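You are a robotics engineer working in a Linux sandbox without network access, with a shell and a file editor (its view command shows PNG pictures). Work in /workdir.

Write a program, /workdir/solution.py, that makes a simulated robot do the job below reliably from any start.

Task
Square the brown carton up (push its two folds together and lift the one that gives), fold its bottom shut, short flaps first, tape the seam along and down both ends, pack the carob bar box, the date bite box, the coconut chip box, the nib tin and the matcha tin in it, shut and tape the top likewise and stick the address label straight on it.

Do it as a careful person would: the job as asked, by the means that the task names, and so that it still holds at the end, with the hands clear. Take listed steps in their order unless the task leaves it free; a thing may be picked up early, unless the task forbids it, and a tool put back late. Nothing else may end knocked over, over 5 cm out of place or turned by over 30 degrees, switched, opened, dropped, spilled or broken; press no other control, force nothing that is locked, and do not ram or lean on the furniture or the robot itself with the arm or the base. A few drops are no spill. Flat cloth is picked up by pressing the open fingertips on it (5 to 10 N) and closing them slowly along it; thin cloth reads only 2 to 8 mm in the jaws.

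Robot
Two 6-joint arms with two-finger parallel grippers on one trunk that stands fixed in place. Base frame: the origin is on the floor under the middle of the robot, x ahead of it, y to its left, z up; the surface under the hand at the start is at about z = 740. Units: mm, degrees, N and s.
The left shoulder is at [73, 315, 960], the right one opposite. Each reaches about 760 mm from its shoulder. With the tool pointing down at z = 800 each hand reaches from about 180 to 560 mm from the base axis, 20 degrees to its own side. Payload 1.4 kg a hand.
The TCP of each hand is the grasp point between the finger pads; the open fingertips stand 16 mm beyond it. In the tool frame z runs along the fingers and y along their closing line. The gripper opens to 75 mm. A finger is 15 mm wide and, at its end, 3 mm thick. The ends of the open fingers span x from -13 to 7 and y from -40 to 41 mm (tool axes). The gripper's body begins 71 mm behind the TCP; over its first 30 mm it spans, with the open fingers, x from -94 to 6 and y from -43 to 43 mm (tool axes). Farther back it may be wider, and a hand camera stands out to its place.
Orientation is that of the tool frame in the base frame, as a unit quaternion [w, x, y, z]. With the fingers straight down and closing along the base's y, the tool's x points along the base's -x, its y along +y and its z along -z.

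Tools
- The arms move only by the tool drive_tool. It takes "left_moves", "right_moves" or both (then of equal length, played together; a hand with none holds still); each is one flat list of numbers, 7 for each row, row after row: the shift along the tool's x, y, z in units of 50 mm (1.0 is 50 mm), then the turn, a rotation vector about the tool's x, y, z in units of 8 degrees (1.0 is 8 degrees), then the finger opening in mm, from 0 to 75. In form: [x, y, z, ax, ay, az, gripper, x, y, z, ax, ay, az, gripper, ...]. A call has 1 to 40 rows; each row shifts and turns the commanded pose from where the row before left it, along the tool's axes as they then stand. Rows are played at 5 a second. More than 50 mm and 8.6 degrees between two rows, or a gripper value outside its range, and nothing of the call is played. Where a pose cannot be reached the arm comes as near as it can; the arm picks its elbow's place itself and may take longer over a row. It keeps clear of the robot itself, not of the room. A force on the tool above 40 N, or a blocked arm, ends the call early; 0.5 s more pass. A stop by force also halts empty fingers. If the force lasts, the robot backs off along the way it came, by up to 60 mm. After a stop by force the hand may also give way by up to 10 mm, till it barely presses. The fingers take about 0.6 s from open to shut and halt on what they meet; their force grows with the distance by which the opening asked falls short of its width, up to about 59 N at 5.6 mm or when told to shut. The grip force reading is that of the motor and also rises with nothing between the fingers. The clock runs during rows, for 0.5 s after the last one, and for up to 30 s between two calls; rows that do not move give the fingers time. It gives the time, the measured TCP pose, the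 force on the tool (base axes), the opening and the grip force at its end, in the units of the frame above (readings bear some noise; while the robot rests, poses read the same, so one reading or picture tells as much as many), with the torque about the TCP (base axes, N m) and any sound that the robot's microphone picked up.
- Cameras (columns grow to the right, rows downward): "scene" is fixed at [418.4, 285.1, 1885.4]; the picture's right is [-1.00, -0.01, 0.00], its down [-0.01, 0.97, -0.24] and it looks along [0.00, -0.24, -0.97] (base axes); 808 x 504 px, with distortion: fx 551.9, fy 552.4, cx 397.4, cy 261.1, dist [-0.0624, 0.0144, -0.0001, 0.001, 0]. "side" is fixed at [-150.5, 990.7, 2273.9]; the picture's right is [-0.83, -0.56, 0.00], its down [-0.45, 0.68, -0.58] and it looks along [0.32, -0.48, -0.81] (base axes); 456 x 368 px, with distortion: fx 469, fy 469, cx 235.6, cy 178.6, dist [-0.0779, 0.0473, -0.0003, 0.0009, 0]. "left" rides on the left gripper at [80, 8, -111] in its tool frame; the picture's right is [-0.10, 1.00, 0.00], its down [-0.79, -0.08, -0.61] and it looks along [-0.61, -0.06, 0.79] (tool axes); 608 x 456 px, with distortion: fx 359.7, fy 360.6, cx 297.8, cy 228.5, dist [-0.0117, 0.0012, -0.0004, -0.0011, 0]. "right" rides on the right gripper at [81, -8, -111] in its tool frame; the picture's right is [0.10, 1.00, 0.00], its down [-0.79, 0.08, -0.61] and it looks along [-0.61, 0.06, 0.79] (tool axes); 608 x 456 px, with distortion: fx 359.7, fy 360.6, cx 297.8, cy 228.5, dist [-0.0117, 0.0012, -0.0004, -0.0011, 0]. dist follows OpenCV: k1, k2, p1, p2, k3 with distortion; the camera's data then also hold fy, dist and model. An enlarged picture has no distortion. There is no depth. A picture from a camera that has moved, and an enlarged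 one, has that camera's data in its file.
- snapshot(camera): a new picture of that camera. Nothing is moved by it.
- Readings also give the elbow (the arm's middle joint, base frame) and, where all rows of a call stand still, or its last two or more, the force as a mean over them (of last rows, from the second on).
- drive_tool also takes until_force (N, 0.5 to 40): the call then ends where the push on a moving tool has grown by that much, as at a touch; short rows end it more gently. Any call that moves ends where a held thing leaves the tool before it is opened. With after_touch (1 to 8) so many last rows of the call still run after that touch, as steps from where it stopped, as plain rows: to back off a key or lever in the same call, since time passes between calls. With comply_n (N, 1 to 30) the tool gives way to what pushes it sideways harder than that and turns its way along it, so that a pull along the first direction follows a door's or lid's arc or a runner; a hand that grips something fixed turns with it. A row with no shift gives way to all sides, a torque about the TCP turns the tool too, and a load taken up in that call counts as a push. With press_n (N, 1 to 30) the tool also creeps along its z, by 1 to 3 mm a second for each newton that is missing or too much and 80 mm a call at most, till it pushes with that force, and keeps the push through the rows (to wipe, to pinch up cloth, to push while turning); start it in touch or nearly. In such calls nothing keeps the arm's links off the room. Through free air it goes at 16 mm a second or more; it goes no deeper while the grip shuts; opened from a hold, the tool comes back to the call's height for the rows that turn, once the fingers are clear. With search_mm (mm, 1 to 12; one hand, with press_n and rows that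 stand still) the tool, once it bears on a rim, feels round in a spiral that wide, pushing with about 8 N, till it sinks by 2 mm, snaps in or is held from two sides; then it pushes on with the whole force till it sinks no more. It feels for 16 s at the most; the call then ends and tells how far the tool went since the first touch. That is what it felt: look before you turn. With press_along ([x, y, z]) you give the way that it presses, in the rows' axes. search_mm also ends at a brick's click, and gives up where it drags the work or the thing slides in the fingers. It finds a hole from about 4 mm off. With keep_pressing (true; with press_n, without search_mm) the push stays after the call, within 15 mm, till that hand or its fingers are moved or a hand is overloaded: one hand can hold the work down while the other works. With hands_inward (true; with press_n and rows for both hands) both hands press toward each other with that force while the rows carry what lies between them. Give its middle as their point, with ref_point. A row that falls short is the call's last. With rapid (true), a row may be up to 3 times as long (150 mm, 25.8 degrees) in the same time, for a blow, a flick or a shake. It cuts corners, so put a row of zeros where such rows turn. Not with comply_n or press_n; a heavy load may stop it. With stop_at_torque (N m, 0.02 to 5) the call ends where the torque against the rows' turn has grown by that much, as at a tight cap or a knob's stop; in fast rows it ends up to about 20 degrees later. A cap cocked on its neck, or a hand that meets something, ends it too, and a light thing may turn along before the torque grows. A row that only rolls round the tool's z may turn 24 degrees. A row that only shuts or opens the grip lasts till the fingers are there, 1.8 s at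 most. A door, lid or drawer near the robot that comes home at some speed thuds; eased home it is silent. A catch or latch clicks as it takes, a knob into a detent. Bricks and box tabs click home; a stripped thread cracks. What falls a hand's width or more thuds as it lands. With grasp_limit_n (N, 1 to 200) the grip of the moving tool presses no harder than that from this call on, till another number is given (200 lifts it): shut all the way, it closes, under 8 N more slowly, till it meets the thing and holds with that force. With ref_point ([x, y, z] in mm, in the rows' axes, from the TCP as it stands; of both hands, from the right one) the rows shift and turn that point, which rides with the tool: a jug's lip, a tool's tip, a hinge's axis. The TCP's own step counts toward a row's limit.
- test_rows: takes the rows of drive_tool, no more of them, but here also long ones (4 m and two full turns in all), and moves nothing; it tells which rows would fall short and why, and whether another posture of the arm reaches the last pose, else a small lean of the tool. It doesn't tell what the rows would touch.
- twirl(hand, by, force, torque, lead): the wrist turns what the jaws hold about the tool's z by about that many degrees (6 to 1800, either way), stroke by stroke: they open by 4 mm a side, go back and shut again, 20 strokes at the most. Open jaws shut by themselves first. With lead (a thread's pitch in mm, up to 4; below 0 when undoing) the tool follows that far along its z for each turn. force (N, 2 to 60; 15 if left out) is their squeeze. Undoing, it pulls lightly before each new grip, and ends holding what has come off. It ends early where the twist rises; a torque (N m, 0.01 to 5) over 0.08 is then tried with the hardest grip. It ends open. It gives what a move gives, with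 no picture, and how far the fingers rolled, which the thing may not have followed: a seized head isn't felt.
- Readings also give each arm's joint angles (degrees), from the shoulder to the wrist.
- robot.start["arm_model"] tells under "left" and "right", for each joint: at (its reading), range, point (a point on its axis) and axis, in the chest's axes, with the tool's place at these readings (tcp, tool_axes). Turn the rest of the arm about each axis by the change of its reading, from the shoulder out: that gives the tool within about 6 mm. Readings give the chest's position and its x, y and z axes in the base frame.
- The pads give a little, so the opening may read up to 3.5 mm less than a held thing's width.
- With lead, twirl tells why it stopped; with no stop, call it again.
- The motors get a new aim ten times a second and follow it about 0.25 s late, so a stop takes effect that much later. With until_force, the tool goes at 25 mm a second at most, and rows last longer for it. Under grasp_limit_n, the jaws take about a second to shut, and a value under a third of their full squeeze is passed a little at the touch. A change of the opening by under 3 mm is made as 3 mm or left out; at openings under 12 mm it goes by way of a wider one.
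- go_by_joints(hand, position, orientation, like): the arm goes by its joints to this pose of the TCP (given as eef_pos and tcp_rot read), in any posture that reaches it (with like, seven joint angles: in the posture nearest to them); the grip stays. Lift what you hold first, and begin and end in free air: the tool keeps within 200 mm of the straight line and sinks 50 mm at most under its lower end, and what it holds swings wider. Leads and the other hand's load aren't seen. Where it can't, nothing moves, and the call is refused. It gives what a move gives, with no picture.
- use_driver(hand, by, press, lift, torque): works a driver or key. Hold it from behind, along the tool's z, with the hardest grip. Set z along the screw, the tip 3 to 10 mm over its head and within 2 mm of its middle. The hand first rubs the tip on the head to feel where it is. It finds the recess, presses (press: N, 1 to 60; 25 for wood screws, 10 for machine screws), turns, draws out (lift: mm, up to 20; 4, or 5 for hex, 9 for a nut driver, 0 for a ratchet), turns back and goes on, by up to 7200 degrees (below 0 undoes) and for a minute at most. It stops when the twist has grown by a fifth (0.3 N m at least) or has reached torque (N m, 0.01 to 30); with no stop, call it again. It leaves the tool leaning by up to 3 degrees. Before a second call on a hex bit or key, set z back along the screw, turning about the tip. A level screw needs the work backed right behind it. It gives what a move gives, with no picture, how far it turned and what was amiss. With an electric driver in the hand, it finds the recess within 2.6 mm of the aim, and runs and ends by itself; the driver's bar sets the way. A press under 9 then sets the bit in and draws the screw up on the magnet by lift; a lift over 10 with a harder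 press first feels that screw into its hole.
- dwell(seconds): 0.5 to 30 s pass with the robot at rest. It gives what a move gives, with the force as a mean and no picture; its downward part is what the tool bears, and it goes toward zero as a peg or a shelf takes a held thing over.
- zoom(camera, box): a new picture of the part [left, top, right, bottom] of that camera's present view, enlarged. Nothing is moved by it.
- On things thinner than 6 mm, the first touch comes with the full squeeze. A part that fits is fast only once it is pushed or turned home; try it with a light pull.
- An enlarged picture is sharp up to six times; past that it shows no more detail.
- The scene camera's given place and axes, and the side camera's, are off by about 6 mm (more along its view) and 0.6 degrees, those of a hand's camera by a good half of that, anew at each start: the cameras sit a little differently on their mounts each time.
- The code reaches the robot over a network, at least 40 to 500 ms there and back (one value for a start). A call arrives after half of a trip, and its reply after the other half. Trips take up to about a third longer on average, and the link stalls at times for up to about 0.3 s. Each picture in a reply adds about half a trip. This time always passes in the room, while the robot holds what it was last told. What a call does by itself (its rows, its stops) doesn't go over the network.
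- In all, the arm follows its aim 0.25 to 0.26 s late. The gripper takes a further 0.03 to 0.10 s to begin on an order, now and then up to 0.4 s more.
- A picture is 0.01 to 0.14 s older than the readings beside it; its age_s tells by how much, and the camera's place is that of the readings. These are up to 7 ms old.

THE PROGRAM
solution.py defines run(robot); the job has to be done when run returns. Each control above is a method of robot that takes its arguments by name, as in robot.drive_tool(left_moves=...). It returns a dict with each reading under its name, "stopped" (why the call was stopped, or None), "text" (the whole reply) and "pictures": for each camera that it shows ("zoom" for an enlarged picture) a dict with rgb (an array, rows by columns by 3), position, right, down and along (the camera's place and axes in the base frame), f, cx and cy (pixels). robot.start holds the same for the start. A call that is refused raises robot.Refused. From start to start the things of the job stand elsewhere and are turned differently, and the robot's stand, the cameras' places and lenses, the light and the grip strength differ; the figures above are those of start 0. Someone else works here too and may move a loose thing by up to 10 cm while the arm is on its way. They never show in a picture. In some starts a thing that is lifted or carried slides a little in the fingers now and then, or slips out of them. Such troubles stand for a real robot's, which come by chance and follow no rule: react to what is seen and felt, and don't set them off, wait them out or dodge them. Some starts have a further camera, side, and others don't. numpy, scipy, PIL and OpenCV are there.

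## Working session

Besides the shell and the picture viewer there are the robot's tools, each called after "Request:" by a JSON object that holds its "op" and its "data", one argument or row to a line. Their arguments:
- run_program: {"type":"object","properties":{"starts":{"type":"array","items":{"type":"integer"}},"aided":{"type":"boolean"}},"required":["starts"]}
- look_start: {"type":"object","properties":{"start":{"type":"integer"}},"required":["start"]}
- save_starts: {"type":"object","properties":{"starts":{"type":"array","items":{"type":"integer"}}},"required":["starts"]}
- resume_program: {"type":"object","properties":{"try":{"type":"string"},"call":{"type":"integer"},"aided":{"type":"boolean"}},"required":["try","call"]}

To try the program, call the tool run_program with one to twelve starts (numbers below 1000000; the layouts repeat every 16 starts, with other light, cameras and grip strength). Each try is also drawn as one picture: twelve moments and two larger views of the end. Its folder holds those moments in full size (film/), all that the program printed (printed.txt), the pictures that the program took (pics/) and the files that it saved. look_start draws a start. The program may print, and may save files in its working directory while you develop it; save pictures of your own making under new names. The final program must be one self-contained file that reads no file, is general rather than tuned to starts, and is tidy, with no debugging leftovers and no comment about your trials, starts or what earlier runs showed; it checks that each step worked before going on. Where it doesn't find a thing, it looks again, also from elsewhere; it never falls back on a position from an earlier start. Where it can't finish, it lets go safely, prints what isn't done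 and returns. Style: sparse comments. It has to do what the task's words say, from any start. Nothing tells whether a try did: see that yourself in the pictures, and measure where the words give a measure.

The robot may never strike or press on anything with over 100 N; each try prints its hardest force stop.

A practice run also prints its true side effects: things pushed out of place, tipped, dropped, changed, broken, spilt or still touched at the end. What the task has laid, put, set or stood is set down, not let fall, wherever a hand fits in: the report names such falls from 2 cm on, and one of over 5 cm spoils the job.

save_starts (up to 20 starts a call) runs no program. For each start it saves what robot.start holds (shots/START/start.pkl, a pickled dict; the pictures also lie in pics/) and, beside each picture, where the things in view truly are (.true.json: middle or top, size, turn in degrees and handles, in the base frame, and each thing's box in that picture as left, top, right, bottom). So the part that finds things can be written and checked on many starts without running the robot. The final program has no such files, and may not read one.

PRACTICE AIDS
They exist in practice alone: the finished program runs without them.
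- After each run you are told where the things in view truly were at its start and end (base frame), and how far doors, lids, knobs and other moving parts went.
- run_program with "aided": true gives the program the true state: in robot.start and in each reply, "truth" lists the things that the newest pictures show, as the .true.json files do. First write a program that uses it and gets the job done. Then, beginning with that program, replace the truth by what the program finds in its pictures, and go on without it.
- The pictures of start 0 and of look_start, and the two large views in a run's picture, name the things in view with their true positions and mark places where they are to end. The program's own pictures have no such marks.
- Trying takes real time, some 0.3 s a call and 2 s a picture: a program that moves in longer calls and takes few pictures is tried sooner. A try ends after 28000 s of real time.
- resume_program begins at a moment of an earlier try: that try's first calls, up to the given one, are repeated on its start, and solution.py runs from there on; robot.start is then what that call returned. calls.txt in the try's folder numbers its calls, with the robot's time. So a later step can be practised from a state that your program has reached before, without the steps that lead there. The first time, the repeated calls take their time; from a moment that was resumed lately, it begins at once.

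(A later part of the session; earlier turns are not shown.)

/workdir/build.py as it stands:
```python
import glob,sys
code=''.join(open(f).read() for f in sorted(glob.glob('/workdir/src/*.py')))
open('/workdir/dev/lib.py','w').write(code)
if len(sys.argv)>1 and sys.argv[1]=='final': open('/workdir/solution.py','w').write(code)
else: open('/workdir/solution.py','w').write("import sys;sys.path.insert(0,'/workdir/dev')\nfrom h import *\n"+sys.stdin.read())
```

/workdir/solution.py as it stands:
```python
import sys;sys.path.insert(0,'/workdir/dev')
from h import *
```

View /workdir/pics/m.png

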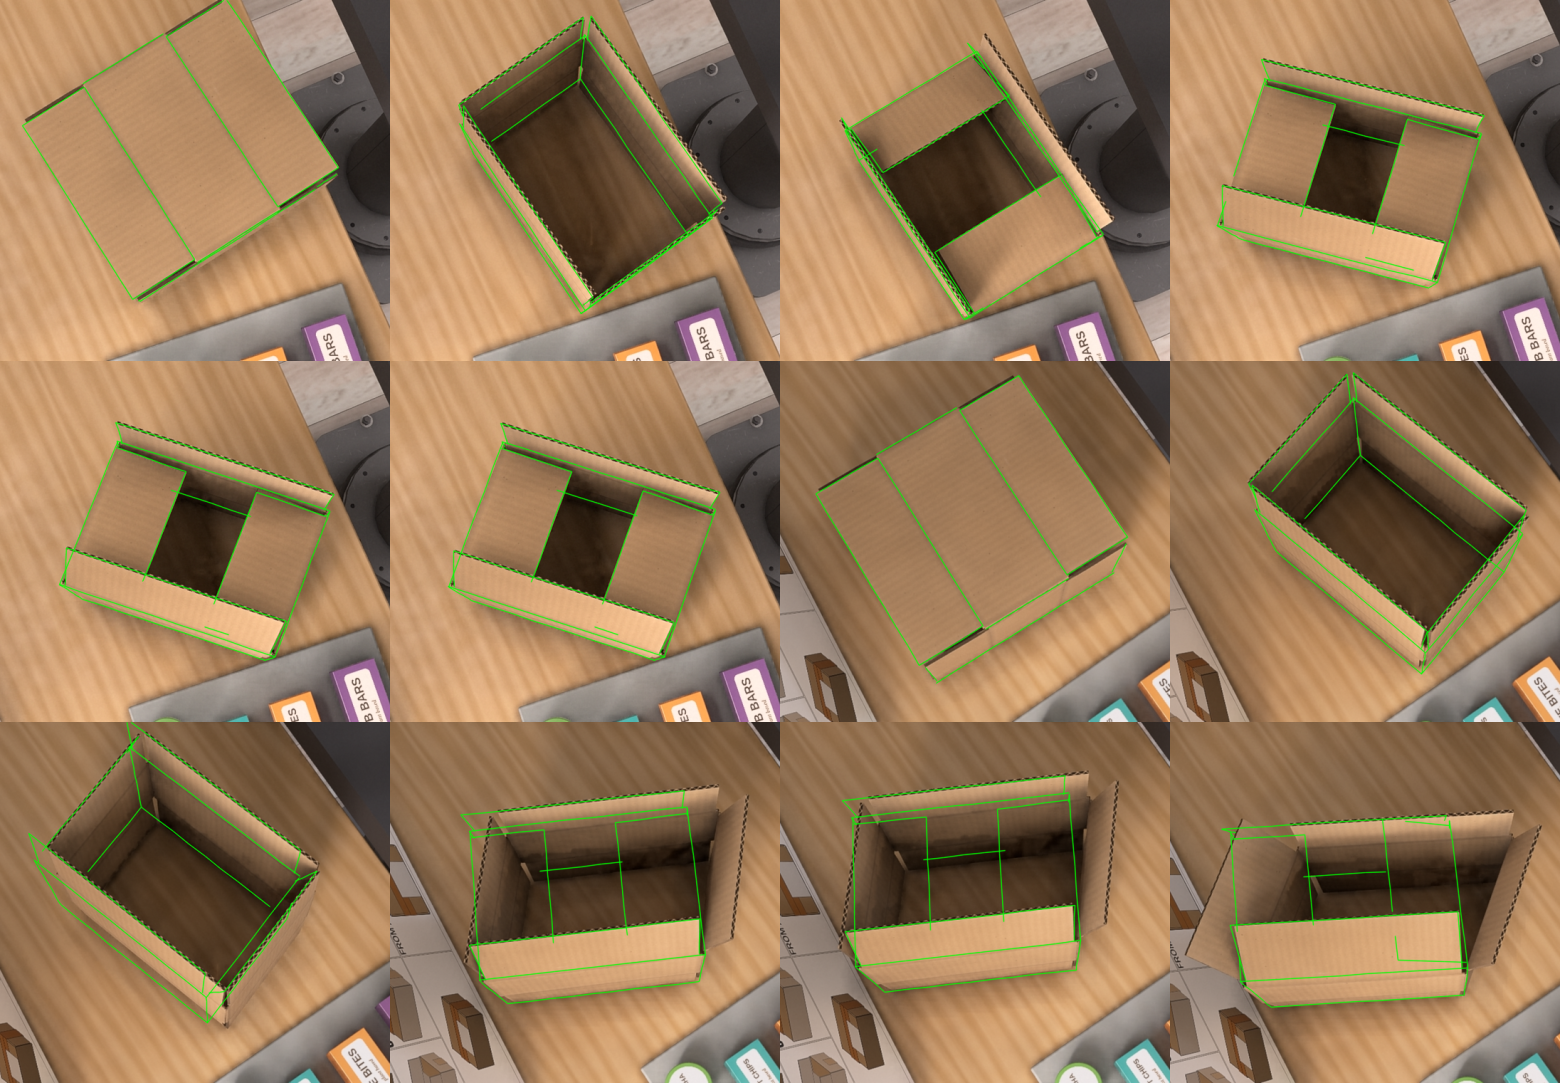

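```bash
cd /workdir && wc -l src/*.py dev/*.py build.py && cat src/a_geometry.py src/b_arms.py
```

```text
   171 src/a_geometry.py
   178 src/b_arms.py
   226 src/c1_view.py
   360 src/c2_eyes.py
   561 src/d_steps.py
    27 dev/cal.py
    28 dev/cal2.py
    40 dev/cal3.py
    19 dev/cal4.py
   162 dev/core.py
    41 dev/d.py
    13 dev/g.py
   141 dev/h.py
  1496 dev/lib.py
    27 dev/s1.py
     9 dev/s2.py
    21 dev/s3.py
    28 dev/s4.py
   400 dev/st.py
    20 dev/t1.py
    20 dev/t2.py
   180 dev/x.py
     5 build.py
  4173 total
"""Squares up the brown carton, tapes its bottom, packs it, tapes its top and labels it."""
import re

import cv2
import numpy as np
from scipy import ndimage
from scipy.optimize import least_squares, minimize
from scipy.spatial.transform import Rotation

rad, deg = np.radians, np.degrees
TABLE = 740.0
UP = np.array([0.0, 0.0, 1.0])
DOWN = np.diag([-1.0, 1.0, -1.0])
SIDE = {"left": 1, "right": -1}
LOW = np.array([-148, -88, 17, -88, 2, -118.0])
HIGH = np.array([173, 118, 175, 88, 178, 118.0])
STIFFNESS = np.array([78, 80, 80, 28, 11, 10.0])  # N m per radian


class Trouble(Exception):
    """A step did not have its effect."""


def V(*a):
    return np.array(a, float)


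def unit(v):
    return np.asarray(v, float) / np.linalg.norm(v)


def rx(a):
    c, s = np.cos(rad(a)), np.sin(rad(a))
    return np.array([[1, 0, 0], [0, c, -s], [0, s, c]])


def ry(a):
    c, s = np.cos(rad(a)), np.sin(rad(a))
    return np.array([[c, 0, s], [0, 1, 0], [-s, 0, c]])


def rz(a):
    c, s = np.cos(rad(a)), np.sin(rad(a))
    return np.array([[c, -s, 0], [s, c, 0], [0, 0, 1]])


def rotvec(R):
    return deg(Rotation.from_matrix(R).as_rotvec())


def from_rotvec(v):
    return Rotation.from_rotvec(rad(v)).as_matrix()


def wrap(a, period=360.0):
    return (a + period / 2) % period - period / 2


def heading(v):
    return deg(np.arctan2(v[1], v[0]))


class Place:
    """A level frame on the table. A carton's seam runs along its y."""

    def __init__(self, x, y, yaw):
        self.origin, self.yaw, self.axes = V(x, y, TABLE), float(yaw), rz(yaw)

    def at(self, x, y, z):
        return self.origin + self.axes @ V(x, y, z)

    def local(self, p):
        return (p - self.origin) @ self.axes

    def tip(self, x, y, z, attitude, grip=None):
        """Waypoint that puts the fingertips at a point of this frame."""
        R = self.axes @ attitude
        return self.at(x, y, z) - 16 * R[:, 2], R, grip

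    def moved(self, x=0, y=0, yaw=0):
        return Place(*self.at(x, y, 0)[:2], self.yaw + yaw)

    def towards(self, other, k):
        return Place(*(self.origin + k * (other.origin - self.origin))[:2], self.yaw + k * (other.yaw - self.yaw))

    def near(self, other, mm, degrees):
        return np.linalg.norm(self.origin - other.origin) < mm and abs(self.yaw - other.yaw) < degrees


def shoulder(hand):
    return V(60, 300 * SIDE[hand], 960)


def ik(hand, p, R):
    """Joint angles for a TCP pose and their least margin to a limit, in degrees."""
    s = SIDE[hand]
    w = p - R @ V(44, 0, 166.3) - shoulder(hand)
    yaw = heading(w)
    N = rz(-yaw) @ R @ DOWN
    lean = deg(np.arcsin(np.clip(-N[1, 2], -1, 1)))
    pitch = deg(np.arctan2(N[0, 2], N[2, 2]))
    roll = deg(np.arctan2(N[1, 0], N[1, 1]))
    r = np.hypot(w[0], w[1]) - 20 + 74 * np.sin(rad(pitch))
    h = w[2] + 74 * np.cos(rad(pitch))
    span = np.hypot(r, h)
    d = np.clip(span, 20, 516.2)
    q2 = deg(np.arctan2(r, h) - np.arccos((d * d + 264 ** 2 - 252.24 ** 2) / (2 * 264 * d)))
    q3 = deg(np.arccos((d * d - 264 ** 2 - 252.24 ** 2) / (2 * 264 * 252.24))) + 13.76
    q = V(-s * yaw, q2, q3, wrap(pitch + 180 - q2 - q3), 90 + s * lean, s * roll)
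    return q, min(np.min(q - LOW), np.min(HIGH - q), (512 - span) / 1.5)


def links(hand, q):
    """Shoulder, elbow, wrist pitch, wrist centre, TCP and tool axes for joint angles."""
    s = SIDE[hand]
    Z = rz(-s * q[0])
    a = shoulder(hand) + Z @ V(20, 0, 0)
    b = a + Z @ ry(q[1]) @ V(0, 0, 264)
    c = b + Z @ ry(q[1] + q[2] - 90) @ V(245, 0, 60)
    P = Z @ ry(q[1] + q[2] + q[3] - 180)
    w = c + P @ V(0, 0, -74)
    R = P @ rx(s * (q[4] - 90)) @ rz(s * q[5]) @ DOWN
    return a, b, c, w, w + R @ V(44, 0, 166.3), R


def jacobian(hand, q):
    """TCP shift (m) and turn for one radian of each joint."""
    p, R = links(hand, q)[4:]
    J = np.zeros((6, 6))
    for i in range(6):
        p1, R1 = links(hand, q + 0.01 * np.eye(6)[i])[4:]
        D = R1 @ R.T
        J[:, i] = np.r_[(p1 - p) / 1000, D[2, 1], D[0, 2], D[1, 0]] / rad(0.01)
    return J


def sag(hand, q):
    """Degrees by which the links give under their own weight, unseen by the readings."""
    a, b, c, w, p, R = links(hand, q)
    pitch, centre = rz(-SIDE[hand] * q[0])[:, 1], p + R @ V(-25, 0, -110)
    lean = SIDE[hand] * np.cross(pitch, (c - w) / 74)
    terms = ((pitch, centre - a + 1.5 * ((b + c) / 2 - a)), (pitch, centre - b + 0.75 * (c - b)), (pitch, centre - c), (lean, centre - w))
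    torque = [0.0098 * (axis[1] * lever[0] - axis[0] * lever[1]) for axis, lever in terms]
    return V(0, *torque, 0) * V(0, 0.08, 0.05, 0.6, 1.3, 0)


class Build:
    """How an arm departs from its readings: joint zeros, the base's shift and turn, the camera's shift and turn."""
    SPREAD = np.repeat([3, 3, 15, 2, 2.5, 0.3], 3)

    def __init__(self, hand, numbers=np.zeros(18)):
        self.hand, self.numbers, self.pivot = hand, numbers, shoulder(hand)
        self.zeros, self.shift, self.turn = numbers[:6], numbers[6:9], from_rotvec(numbers[9:12])
        self.camera_shift, self.camera_turn = numbers[12:15], from_rotvec(numbers[15:])

    def links(self, q):
        *points, R = links(self.hand, q + self.zeros + sag(self.hand, q))
        return *(self.pivot + self.shift + (points - self.pivot) @ self.turn.T), self.turn @ R

    def joints(self, p, R):
        q = ik(self.hand, self.pivot + (p - self.shift - self.pivot) @ self.turn, self.turn.T @ R)[0] - self.zeros
        return q - sag(self.hand, q)

    def camera(self, q, position, axes):
        """True place of the hand's camera from the place that is given."""
        (p0, R0), (p, R) = links(self.hand, q)[4:], self.links(q)[4:]
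        return p + R @ ((position - p0) @ R0 + self.camera_shift), R @ R0.T @ axes @ self.camera_turn


def margin(hand, waypoints):
    return min(ik(hand, *w[:2])[1] for w in waypoints)


STAY = (None, None, None)
FREE = {"left": V(0, 0, 0), "right": V(0, 0, 0)}


def both(*pairs, hands=SIDE):
    return {hand: [pair[hand] for pair in pairs] for hand in hands}


class Arms:
    """Drives the arms along waypoints (position, axes, opening), making up for their soft, sticky joints."""

    def __init__(self, robot):
        self.robot, self.now = robot, robot.start
        self.build = {h: Build(h) for h in SIDE}
        self.aim, self.sent = {h: self.pose(h) for h in SIDE}, {h: self.reading(h) for h in SIDE}
        self.grip = {h: float(np.clip(self.width(h), 0, 75)) for h in SIDE}
        self.sense, self.wrench, self.offset = ({h: np.zeros(6) for h in SIDE} for _ in range(3))
        self.sounds, self.rest = [], {h: (V(290, 350 * s, 1010), ry(-20) @ DOWN) for h, s in SIDE.items()}

    def call(self, control, **arguments):
        try:
            reply = getattr(self.robot, control)(**arguments)
        except self.robot.Refused as refusal:
            raise Trouble(f"{control} was refused: {refusal}")
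        if "left_eef_pos" in reply:
            self.now = reply
        for line in re.findall(r"heard: (.*)", reply["text"]):
            self.sounds += re.findall(r"[a-z]+", line)
        return reply

    def reading(self, hand):
        w, x, y, z = self.now[hand + "_tcp_rot"]
        return V(*self.now[hand + "_eef_pos"]), Rotation.from_quat([x, y, z, w]).as_matrix()

    def joints(self, hand):
        return ik(hand, *self.reading(hand))[0]

    def pose(self, hand):
        return self.build[hand].links(self.joints(hand))[4:]

    def tip(self, hand):
        p, R = self.pose(hand)
        return p + 16 * R[:, 2]

    def width(self, hand):
        return self.now[hand + "_gripper_width"]

    def dwell(self, seconds):
        self.call("dwell", seconds=seconds)

    def by_joints(self, hand, p, R):
        """Also makes sure that the robot's commanded pose is the one that later rows count from."""
        asked = links(hand, np.clip(self.build[hand].joints(p, R), LOW + 3, HIGH - 3))[4:]
        x, y, z, w = Rotation.from_matrix(asked[1]).as_quat().tolist()
        reply = self.call("go_by_joints", hand=hand, position=asked[0].tolist(), orientation=[w, x, y, z])
        for state in (self.sense, self.wrench, self.offset):
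            state[hand] = np.zeros(6)
        self.aim[hand], self.sent[hand] = (self.pose(hand), self.reading(hand)) if reply["stopped"] else ((p, R), asked)
        if reply["stopped"]:
            raise Trouble(reply["stopped"])

    def interpolate(self, paths, speed, spin, by_joints):
        poses, at, grip = [], dict(self.aim), dict(self.grip)
        for i in range(max(map(len, paths.values()))):
            goal, n = {}, 1
            for h, path in paths.items():
                p, R, opening = path[min(i, len(path) - 1)]
                goal[h] = (at[h][0] if p is None else p, at[h][1] if R is None else R)
                grip[h] = grip[h] if opening is None else opening
                way = np.linalg.norm(goal[h][0] - at[h][0]) / speed
                n = max(n, int(np.ceil(max(way, np.linalg.norm(rotvec(at[h][1].T @ goal[h][1])) / spin) - 1e-6)))
            for k in np.arange(1, n + 1) / n:
                step = {}
                for h, (p, R) in goal.items():
                    p0, R0 = at[h]
                    if by_joints:
                        step[h] = (*links(h, (1 - k) * ik(h, p0, R0)[0] + k * ik(h, p, R)[0])[4:], grip[h])
                    else:
                        step[h] = (p0 + k * (p - p0), R0 @ from_rotvec(k * rotvec(R0.T @ R)), grip[h])
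                poses.append(step)
            at.update(goal)
        return poses

    def command(self, hand, q, sense, wrench):
        """The pose to ask for so that the arm stands at q and pushes with the wrench."""
        reach = np.linalg.norm((links(hand, q)[3] - shoulder(hand))[:2])
        friction = V(0.27, 0.95 + 0.003 * (reach - 330), 0.87, 0.72, 0.6, 0.55)
        give = deg(jacobian(hand, q).T @ wrench / STIFFNESS) if wrench.any() else 0
        return links(hand, np.clip(q + give + friction * sense + self.offset[hand], LOW + 3, HIGH - 3))[4:]

    def move(self, left=None, right=None, speed=30, spin=6, hold=2, push=None, ramp=3, by_joints=False,
             again=2, loose=False, **options):
        """Speed and spin are per row; push gives each hand a force or wrench, reached over ramp rows and kept."""
        paths = {h: path for h, path in (("left", left), ("right", right)) if path}
        push = push or {}
        paths.update({h: [STAY] for h in push if h not in paths})
        poses = self.interpolate(paths, speed, spin, by_joints)
        poses += poses[-1:] * hold
        for h in paths:
            if margin(h, [poses[-1][h]]) < -25:
                raise Trouble(f"the {h} hand cannot reach there")
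        before, sent, rows = dict(self.wrench), dict(self.sent), []
        self.wrench.update({h: np.r_[w, np.zeros(6)][:6] for h, w in push.items()})
        joints, wanted = {h: self.build[h].joints(*self.aim[h]) for h in paths}, {h: self.wrench[h] for h in paths}
        for i, step in enumerate(poses):
            goal, n, k = {}, 1, min(1, (i + 1) / min(ramp, len(poses)))
            for h in paths:
                q = self.build[h].joints(*step[h][:2])
                self.sense[h], joints[h] = np.clip(self.sense[h] + (q - joints[h]) / 0.12, -1, 1), q
                p, R = goal[h] = self.command(h, q, self.sense[h], (1 - k) * before[h] + k * self.wrench[h])
                n = max(n, int(np.linalg.norm(p - sent[h][0]) / 49) + 1,
                        int(np.linalg.norm(rotvec(sent[h][1].T @ R)) / 8.4) + 1)
            for rest in range(n, 0, -1):
                row = {"step": i}
                for h, (p, R) in goal.items():
                    shift, turn = (p - sent[h][0]) / rest, rotvec(sent[h][1].T @ R) / rest
                    row[h] = np.round(np.r_[sent[h][1].T @ shift / 50, turn / 8, step[h][2]], 7).tolist()
                    sent[h] = (sent[h][0] + shift, sent[h][1] @ from_rotvec(turn))
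                rows.append(row)
        for i in range(0, len(rows), 40):
            part = rows[i:i + 40]
            reply = self.call("drive_tool", **{h + "_moves": sum((row[h] for row in part), []) for h in paths}, **options)
            self.grip.update({h: part[-1][h][6] for h in paths})
            stop = reply["stopped"]
            short = [float(x) for pair in re.findall(r"short by ([\d.]+) mm and ([\d.]+)", reply["text"]) for x in pair]
            if stop or short:
                offset = dict(self.offset)
                for h in paths:
                    self.by_joints(h, *self.pose(h))
                slipped = re.search(r"row (\d+).*left the tool", stop or "")
                if (stop and not (loose and slipped)) or max(short, default=0) > 12 or not again:
                    raise Trouble(stop or "a pose was out of reach")
                rest = poses[part[min(int(slipped[1]), len(part) - 1) if slipped else -1]["step"]:]
                if slipped:
                    self.offset = offset
                return self.move(**both(*rest, hands=paths), speed=speed, spin=spin, push=wanted, again=again - 1, loose=loose,
                                 **options)
        self.sent = sent
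        self.aim.update({h: poses[-1][h][:2] for h in paths})

    def go(self, hand, *waypoints, push=None, **options):
        self.move(**{hand: list(waypoints) or [STAY]}, push=None if push is None else {hand: push}, **options)

    def shift(self, hand, by, **options):
        self.go(hand, (self.aim[hand][0] + by, None, None), **options)

    def fingers(self, hand, opening, hold=3, **options):
        self.go(hand, (None, None, opening), hold=hold, **options)

    def trim(self, hand, held=(), gain=0.7, lever=V(0, 0, 0)):
        """Offsets the joints against the pose error, except in the directions in which the lever's end is held."""
        (p, R), (p0, R0) = self.pose(hand), self.aim[hand]
        error = np.r_[(p0 - p) / 1000, rad(rotvec(R0 @ R.T))]
        for normal in held:
            error[:3] -= normal * (normal @ (error[:3] + np.cross(error[3:], lever / 1000)))
        change = deg(np.linalg.solve(jacobian(hand, ik(hand, p0, R0)[0]), error))
        self.offset[hand] = np.clip(self.offset[hand] + gain * change, -8, 8)

    def settle(self, *hands, times=1):
        for _ in range(times):
            for h in hands:
                self.trim(h)
            self.move(**{h: [STAY] for h in hands}, hold=1)

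    def untrim(self, *hands):
        for h in hands or SIDE:
            self.offset[h] = np.zeros(6)

    def park(self, *hands):
        """Takes hands that are in free air out of the cameras' way."""
        self.untrim(*hands)
        hands = hands or tuple(SIDE)
        self.move(**{h: [(*self.rest[h], None)] for h in hands},
                  speed=40, spin=8, hold=0, by_joints=True, push={h: FREE[h] for h in hands})
        for h in hands:
            self.by_joints(h, *self.aim[h])
```

```bash
cd /workdir && cat src/c1_view.py
```

```text
class View:
    """A picture with its camera."""

    def __init__(self, picture):
        self.rgb = picture["rgb"]
        self.size = V(*self.rgb.shape[1::-1])
        self.position, self.axes = V(*picture["position"]), V(picture["right"], picture["down"], picture["along"]).T
        self.focal, self.centre = V(picture["f"], picture.get("fy") or picture["f"]), V(picture["cx"], picture["cy"])
        self.dist = np.zeros(5) if picture.get("dist") is None else V(*picture["dist"])
        r, g, b = np.log(self.rgb.astype(np.float32) + 6).transpose(2, 0, 1)
        self.colour = np.dstack([(r + g + b) / 3, r - b, 2 * g - r - b])  # brightness, warmth, greenness
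        warmth, greenness = cv2.blur(self.colour[..., 1:], (3, 3)).transpose(2, 0, 1)
        brown = (warmth > 0.3) & (np.abs(greenness) < 0.35)
        self.wood = np.median(warmth[brown]) if brown.any() else 0.6
        self.brown = (warmth > 0.5 * self.wood) & (np.abs(greenness - 0.1) < 0.4)
        grey = cv2.morphologyEx((warmth < 0.5 * self.wood).astype(np.uint8), cv2.MORPH_OPEN, np.ones((13, 13)))
        self.clear = 1 - cv2.dilate(grey, np.ones((9, 9))).astype(np.float32)  # away from grey things
        self.open = np.ones_like(self.clear)  # not behind the robot

    def project(self, points):
        d = (np.asarray(points, float) - self.position) @ self.axes
        x, y = np.moveaxis(d[..., :2] / np.maximum(d[..., 2:], 1), -1, 0)
        k1, k2, p1, p2, k3 = self.dist
        r = np.minimum(x * x + y * y, 2)
        g = 1 + r * (k1 + r * (k2 + r * k3))
        return self.centre + self.focal * np.stack([x * g + 2 * p1 * x * y + p2 * (r + 2 * x * x),
                                                    y * g + 2 * p2 * x * y + p1 * (r + 2 * y * y)], -1)

    def rays(self, pixels):
        n = (np.asarray(pixels, float) - self.centre) / self.focal
        n = cv2.undistortPoints(n.reshape(-1, 1, 2), np.eye(3), self.dist).reshape(n.shape)
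        return n @ self.axes[:, :2].T + self.axes[:, 2]

    def on_plane(self, pixels, z):
        d = self.rays(pixels)
        return self.position + d * ((z - self.position[2]) / np.minimum(d[..., 2:], -1e-3))

    def scale(self, point):
        """Pixels to a millimetre."""
        return self.focal[0] / np.maximum((point - self.position) @ self.axes[:, 2], 1)

    def inside(self, pixels, border=0):
        return np.all((pixels >= border) & (pixels <= self.size - 1 - border), -1)

    def sample(self, image, pixels):
        flat = pixels.reshape(len(pixels), -1, 2).astype(np.float32)
        values = cv2.remap(image, flat, None, cv2.INTER_LINEAR, borderMode=cv2.BORDER_REPLICATE)
        return values.reshape(pixels.shape[:-1] + image.shape[2:])

    def cover(self, chain, opening, own=False):
        """Marks what an arm hides; of its own arm a hand's camera sees only the gripper."""
        *points, p, R = chain
        w = opening / 2
        solids = [[(x, s * y, z) for xs, ys, z in (((-9, 8), (w - 1, w + 5), 18), ((-94, 8), (w - 3, w + 30), -68)) for x in xs for y in ys]
                  for s in (1, -1)] + [[(x, y, z) for x in (-94, 10) for y in (-48, 48) for z in (-68, -95)]]
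        for solid in solids:
            corners = p + V(*solid) @ R.T
            if own or self.scale(corners).max() < 5:
                outline = np.clip(self.project(corners), -3000, 3000).astype(np.int32)
                cv2.fillConvexPoly(self.open, cv2.convexHull(outline), 0)
        for centre, radius in [] if own else spheres(chain):
            if self.scale(centre) < 5:
                u, v = np.clip(self.project(centre), -3000, 3000)
                cv2.circle(self.open, (int(u), int(v)), int(radius * self.scale(centre)), 0, -1)
        self.clear *= self.open

    def hue(self, angle, least=0.15):
        """How strongly each pixel has the colour that lies at this angle from warm towards green."""
        along, across = (self.colour[..., 1:] @ rz(angle)[:2, :2].astype(np.float32)).transpose(2, 0, 1)
        return np.clip((along - np.abs(across) - least) / 0.35, 0, 1)

    def plan(self, image, centre, half, step):
        """The image as it lies on the level plane through centre; rows run along y, columns along x."""
        ticks = np.arange(-(half // step), half // step + 1) * step
        pixels = self.project(centre + np.stack([*np.meshgrid(ticks, ticks), np.zeros((len(ticks),) * 2)], -1))
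        blur = max(1, round(step * self.scale(centre)))
        return self.sample(cv2.blur(image, (blur | 1, blur | 1)), pixels), self.sample(self.open, pixels) * self.inside(pixels)


def spheres(chain):
    a, b, c, w, p, R = chain
    stations = (a, b, c, w, p + R @ V(-44, 0, -105))
    return [(point, 48) for line in zip(stations, stations[1:]) for point in np.linspace(*line, 8)] + [
        (p + R @ V(x, 0, -115), 22) for x in (20, 50, 80)]


def block(xs, ys, zs):
    return V(*[(x, y, z) for x in xs for y in ys for z in zs])


def drum(x, y, radius, zs):
    return V(*[(x + radius * np.cos(a), y + radius * np.sin(a), z) for a in rad(np.arange(0, 360, 15)) for z in zs])


class Pattern:
    """Convex solids that stand out in an image, less their holes, which do not; both within the outline count."""

    def __init__(self, solids, holes=(), border=6):
        self.solids, self.holes, self.border = solids, holes, border
        corners = np.vstack(solids)
        self.height, self.radius = corners[:, 2].max(), np.hypot(*corners[:, :2].T).max() + border

    def stencil(self, view, place, step):
        centre, outlines = place.at(0, 0, self.height), []
        for solid in (*self.solids, *self.holes):
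            ray = place.origin + solid @ place.axes.T - view.position
            outlines.append((view.position + ray * (centre[2] - view.position[2]) / ray[:, 2:] - centre)[:, :2] / step)
        n = int(min(max(np.abs(o).max() for o in outlines) + self.border / step + 2, 2 * self.radius / step))
        inner = np.zeros((2 * n + 1,) * 2, np.uint8)
        for i, outline in enumerate(outlines):
            hull = cv2.convexHull(np.round((outline + n) * 8).astype(np.int32))
            cv2.fillConvexPoly(inner, hull, 1 if i < len(self.solids) else 2, shift=3)
        near = cv2.distanceTransform((inner == 0).astype(np.uint8), cv2.DIST_L2, 3) <= self.border / step
        return (inner == 1).astype(np.float32), (near & (inner != 1)).astype(np.float32)

    def search(self, view, image, guess, radius, turns, step):
        """Best place within radius of the guess, and its contrast from 0 to 1."""
        values, known = view.plan(image, guess.at(0, 0, self.height), radius + 1.3 * self.radius, step)
        known = known.astype(np.float32)
        n, k, best = len(known) // 2, int(radius // step), (-9, guess)
        window = (slice(n - k, n + k + 1),) * 2
        for turn in turns:
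            means = []
            for zone, unseen in zip(self.stencil(view, guess.moved(yaw=turn), step), (0.45, 0.4)):
                total, seen = (cv2.filter2D(a, -1, zone / zone.sum(), borderType=cv2.BORDER_CONSTANT)[window]
                               for a in (values * known, known))
                means.append((total + 0.3 * unseen * (1 - seen)) / (seen + 0.3 * (1 - seen)))
            score = means[0] - means[1]
            row, column = np.unravel_index(np.argmax(score), score.shape)
            if score[row, column] > best[0]:
                best = score[row, column], Place(*guess.origin[:2] + step * V(column - k, row - k), guess.yaw + turn)
        return best[::-1]

    def find(self, view, image, guess, radius, degrees):
        for radius, degrees, step, pitch in ((radius, degrees, 2 if radius < 200 else 3, 200 / self.radius),
                                             (12, min(degrees, 7), 1, 70 / self.radius)):
            guess, score = self.search(view, image, guess, radius, grid((degrees, pitch))[:, 0], step)
        return guess, score


def pieces(lines, length=25):
    """Cuts lines (start, end, width) into short pieces. A width above zero means a dark line, else an edge."""
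    ends, widths = [], []
    for a, b, width in lines:
        points = np.linspace(a, b, max(1, round(np.linalg.norm(np.subtract(b, a)) / length)) + 1)
        ends += zip(points, points[1:])
        widths += [width] * (len(points) - 1)
    return np.array(ends), V(*widths)


class Match:
    """How strongly a picture shows each piece of a model, at each distance across it. Model maps numbers to pieces."""

    def __init__(self, view, model, widths, numbers, reach, shown=True):
        ends = model(numbers)
        uv = view.project(ends)
        along = uv[:, 1] - uv[:, 0]
        length = np.linalg.norm(along, axis=1)
        self.normal = along[:, ::-1] * V(1, -1) / np.maximum(length, 1e-6)[:, None]
        self.middle, self.reach = uv.mean(1), reach
        self.slope = np.stack([np.sum((view.project(model(numbers + d)).mean(1) - self.middle) * self.normal, 1) / 0.1
                               for d in 0.1 * np.eye(len(numbers))], 1)
        self.offsets = np.arange(-reach, reach + 1)
        grid = (uv[:, 0, None, None] + np.linspace(0.06, 0.94, 20)[:, None] * along[:, None, None]
                + self.offsets[:, None, None] * self.normal[:, None, None])
        profile = view.sample(view.colour, grid).mean(2)
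        sharp, soft = (ndimage.gaussian_filter1d(profile, sigma, axis=1, order=1) for sigma in (0.8, 2.5))
        strength = np.maximum(np.linalg.norm(sharp * V(1, 2, 2), axis=2) - np.linalg.norm(soft * V(1, 2, 2), axis=2), 0)
        strength /= strength + 0.008
        for i in np.flatnonzero(widths):
            sigma = np.clip(0.45 * widths[i] * view.scale(ends[i, 0]), 1, 6)
            dark = np.maximum(ndimage.gaussian_filter1d(profile[i, :, 0], sigma, order=2, truncate=5) * sigma ** 2, 0)
            strength[i] = (dark / (dark + 0.015) if widths[i] < 5 else 3 * dark ** 2 / (dark ** 2 + 0.15 ** 2))
        self.seen = (view.sample(view.clear, grid) * view.inside(grid)).min(2) * ((length > 6) & shown)[:, None]
        self.strength = strength * self.seen

    def at(self, changes, table):
        index = np.clip(np.round(changes @ self.slope.T).astype(int) + self.reach, 0, 2 * self.reach)
        return table[np.arange(len(table)), index]

    def best(self, changes, blur):
        table = ndimage.gaussian_filter1d(ndimage.maximum_filter1d(self.strength, 2 * int(blur) + 1, axis=1), blur, axis=1)
        return changes[np.argmax(self.at(changes, table).sum(-1))]

    def targets(self, change, sigma):
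        """For each piece the distance of the nearest edge, and the trust in it."""
        weight = self.strength ** 3 * np.exp(-0.5 * ((self.offsets - (self.slope @ change)[:, None]) / sigma) ** 2)
        total = weight.sum(1)
        return weight @ self.offsets / (total + 1e-9), total / (total + 0.25)

    def refine(self, spread, lead, sigmas):
        """Change of the numbers that fits best; spread is their uncertainty, lead what they have moved already."""
        change = np.zeros(len(spread))
        for sigma in sigmas:
            target, trust = self.targets(change, sigma)
            J = self.slope * trust[:, None] / 4
            change = np.linalg.solve(J.T @ self.slope + np.diag(spread ** -2.0), J.T @ target - lead / spread ** 2)
        return change

    def score(self):
        near = slice(self.reach - 2, self.reach + 3)
        seen = self.seen[:, self.reach]
        return np.minimum(self.strength[:, near].max(1), 1) @ seen / max(seen.sum(), 12)


def grid(*axes):
    """All changes within the given (limit, step) pairs."""
    steps = [np.arange(-(limit // step), limit // step + 1) * step for limit, step in axes]
    return np.stack(np.meshgrid(*steps), -1).reshape(-1, len(axes))


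def flat_lines():
    def height(y):
        return np.interp(y, [-40, 110], [12.6, 7.2])

    lines = [((-47, 110), (47, 110), 0), ((-51, -260), (51, -260), 0), ((-47, -40), (47, -40), 3)]
    for s in (1, -1):
        lines += [((47 * s, 107), (122 * s, 107), 0), ((51 * s, -257), (126 * s, -257), 0), ((51 * s, -40), (122 * s, -40), 6),
                  ((122 * s, -37), (122 * s, 107), 0), ((126 * s, -257), (126 * s, -43), 0),
                  ((47 * s, -37), (47 * s, 107), 3), ((50.7 * s, -257), (50.7 * s, -43), 3)]
    return pieces([(V(*a, height(a[1])), V(*b, height(b[1])), width) for a, b, width in lines])


FLAT_ENDS, FLAT_WIDTHS = flat_lines()
```

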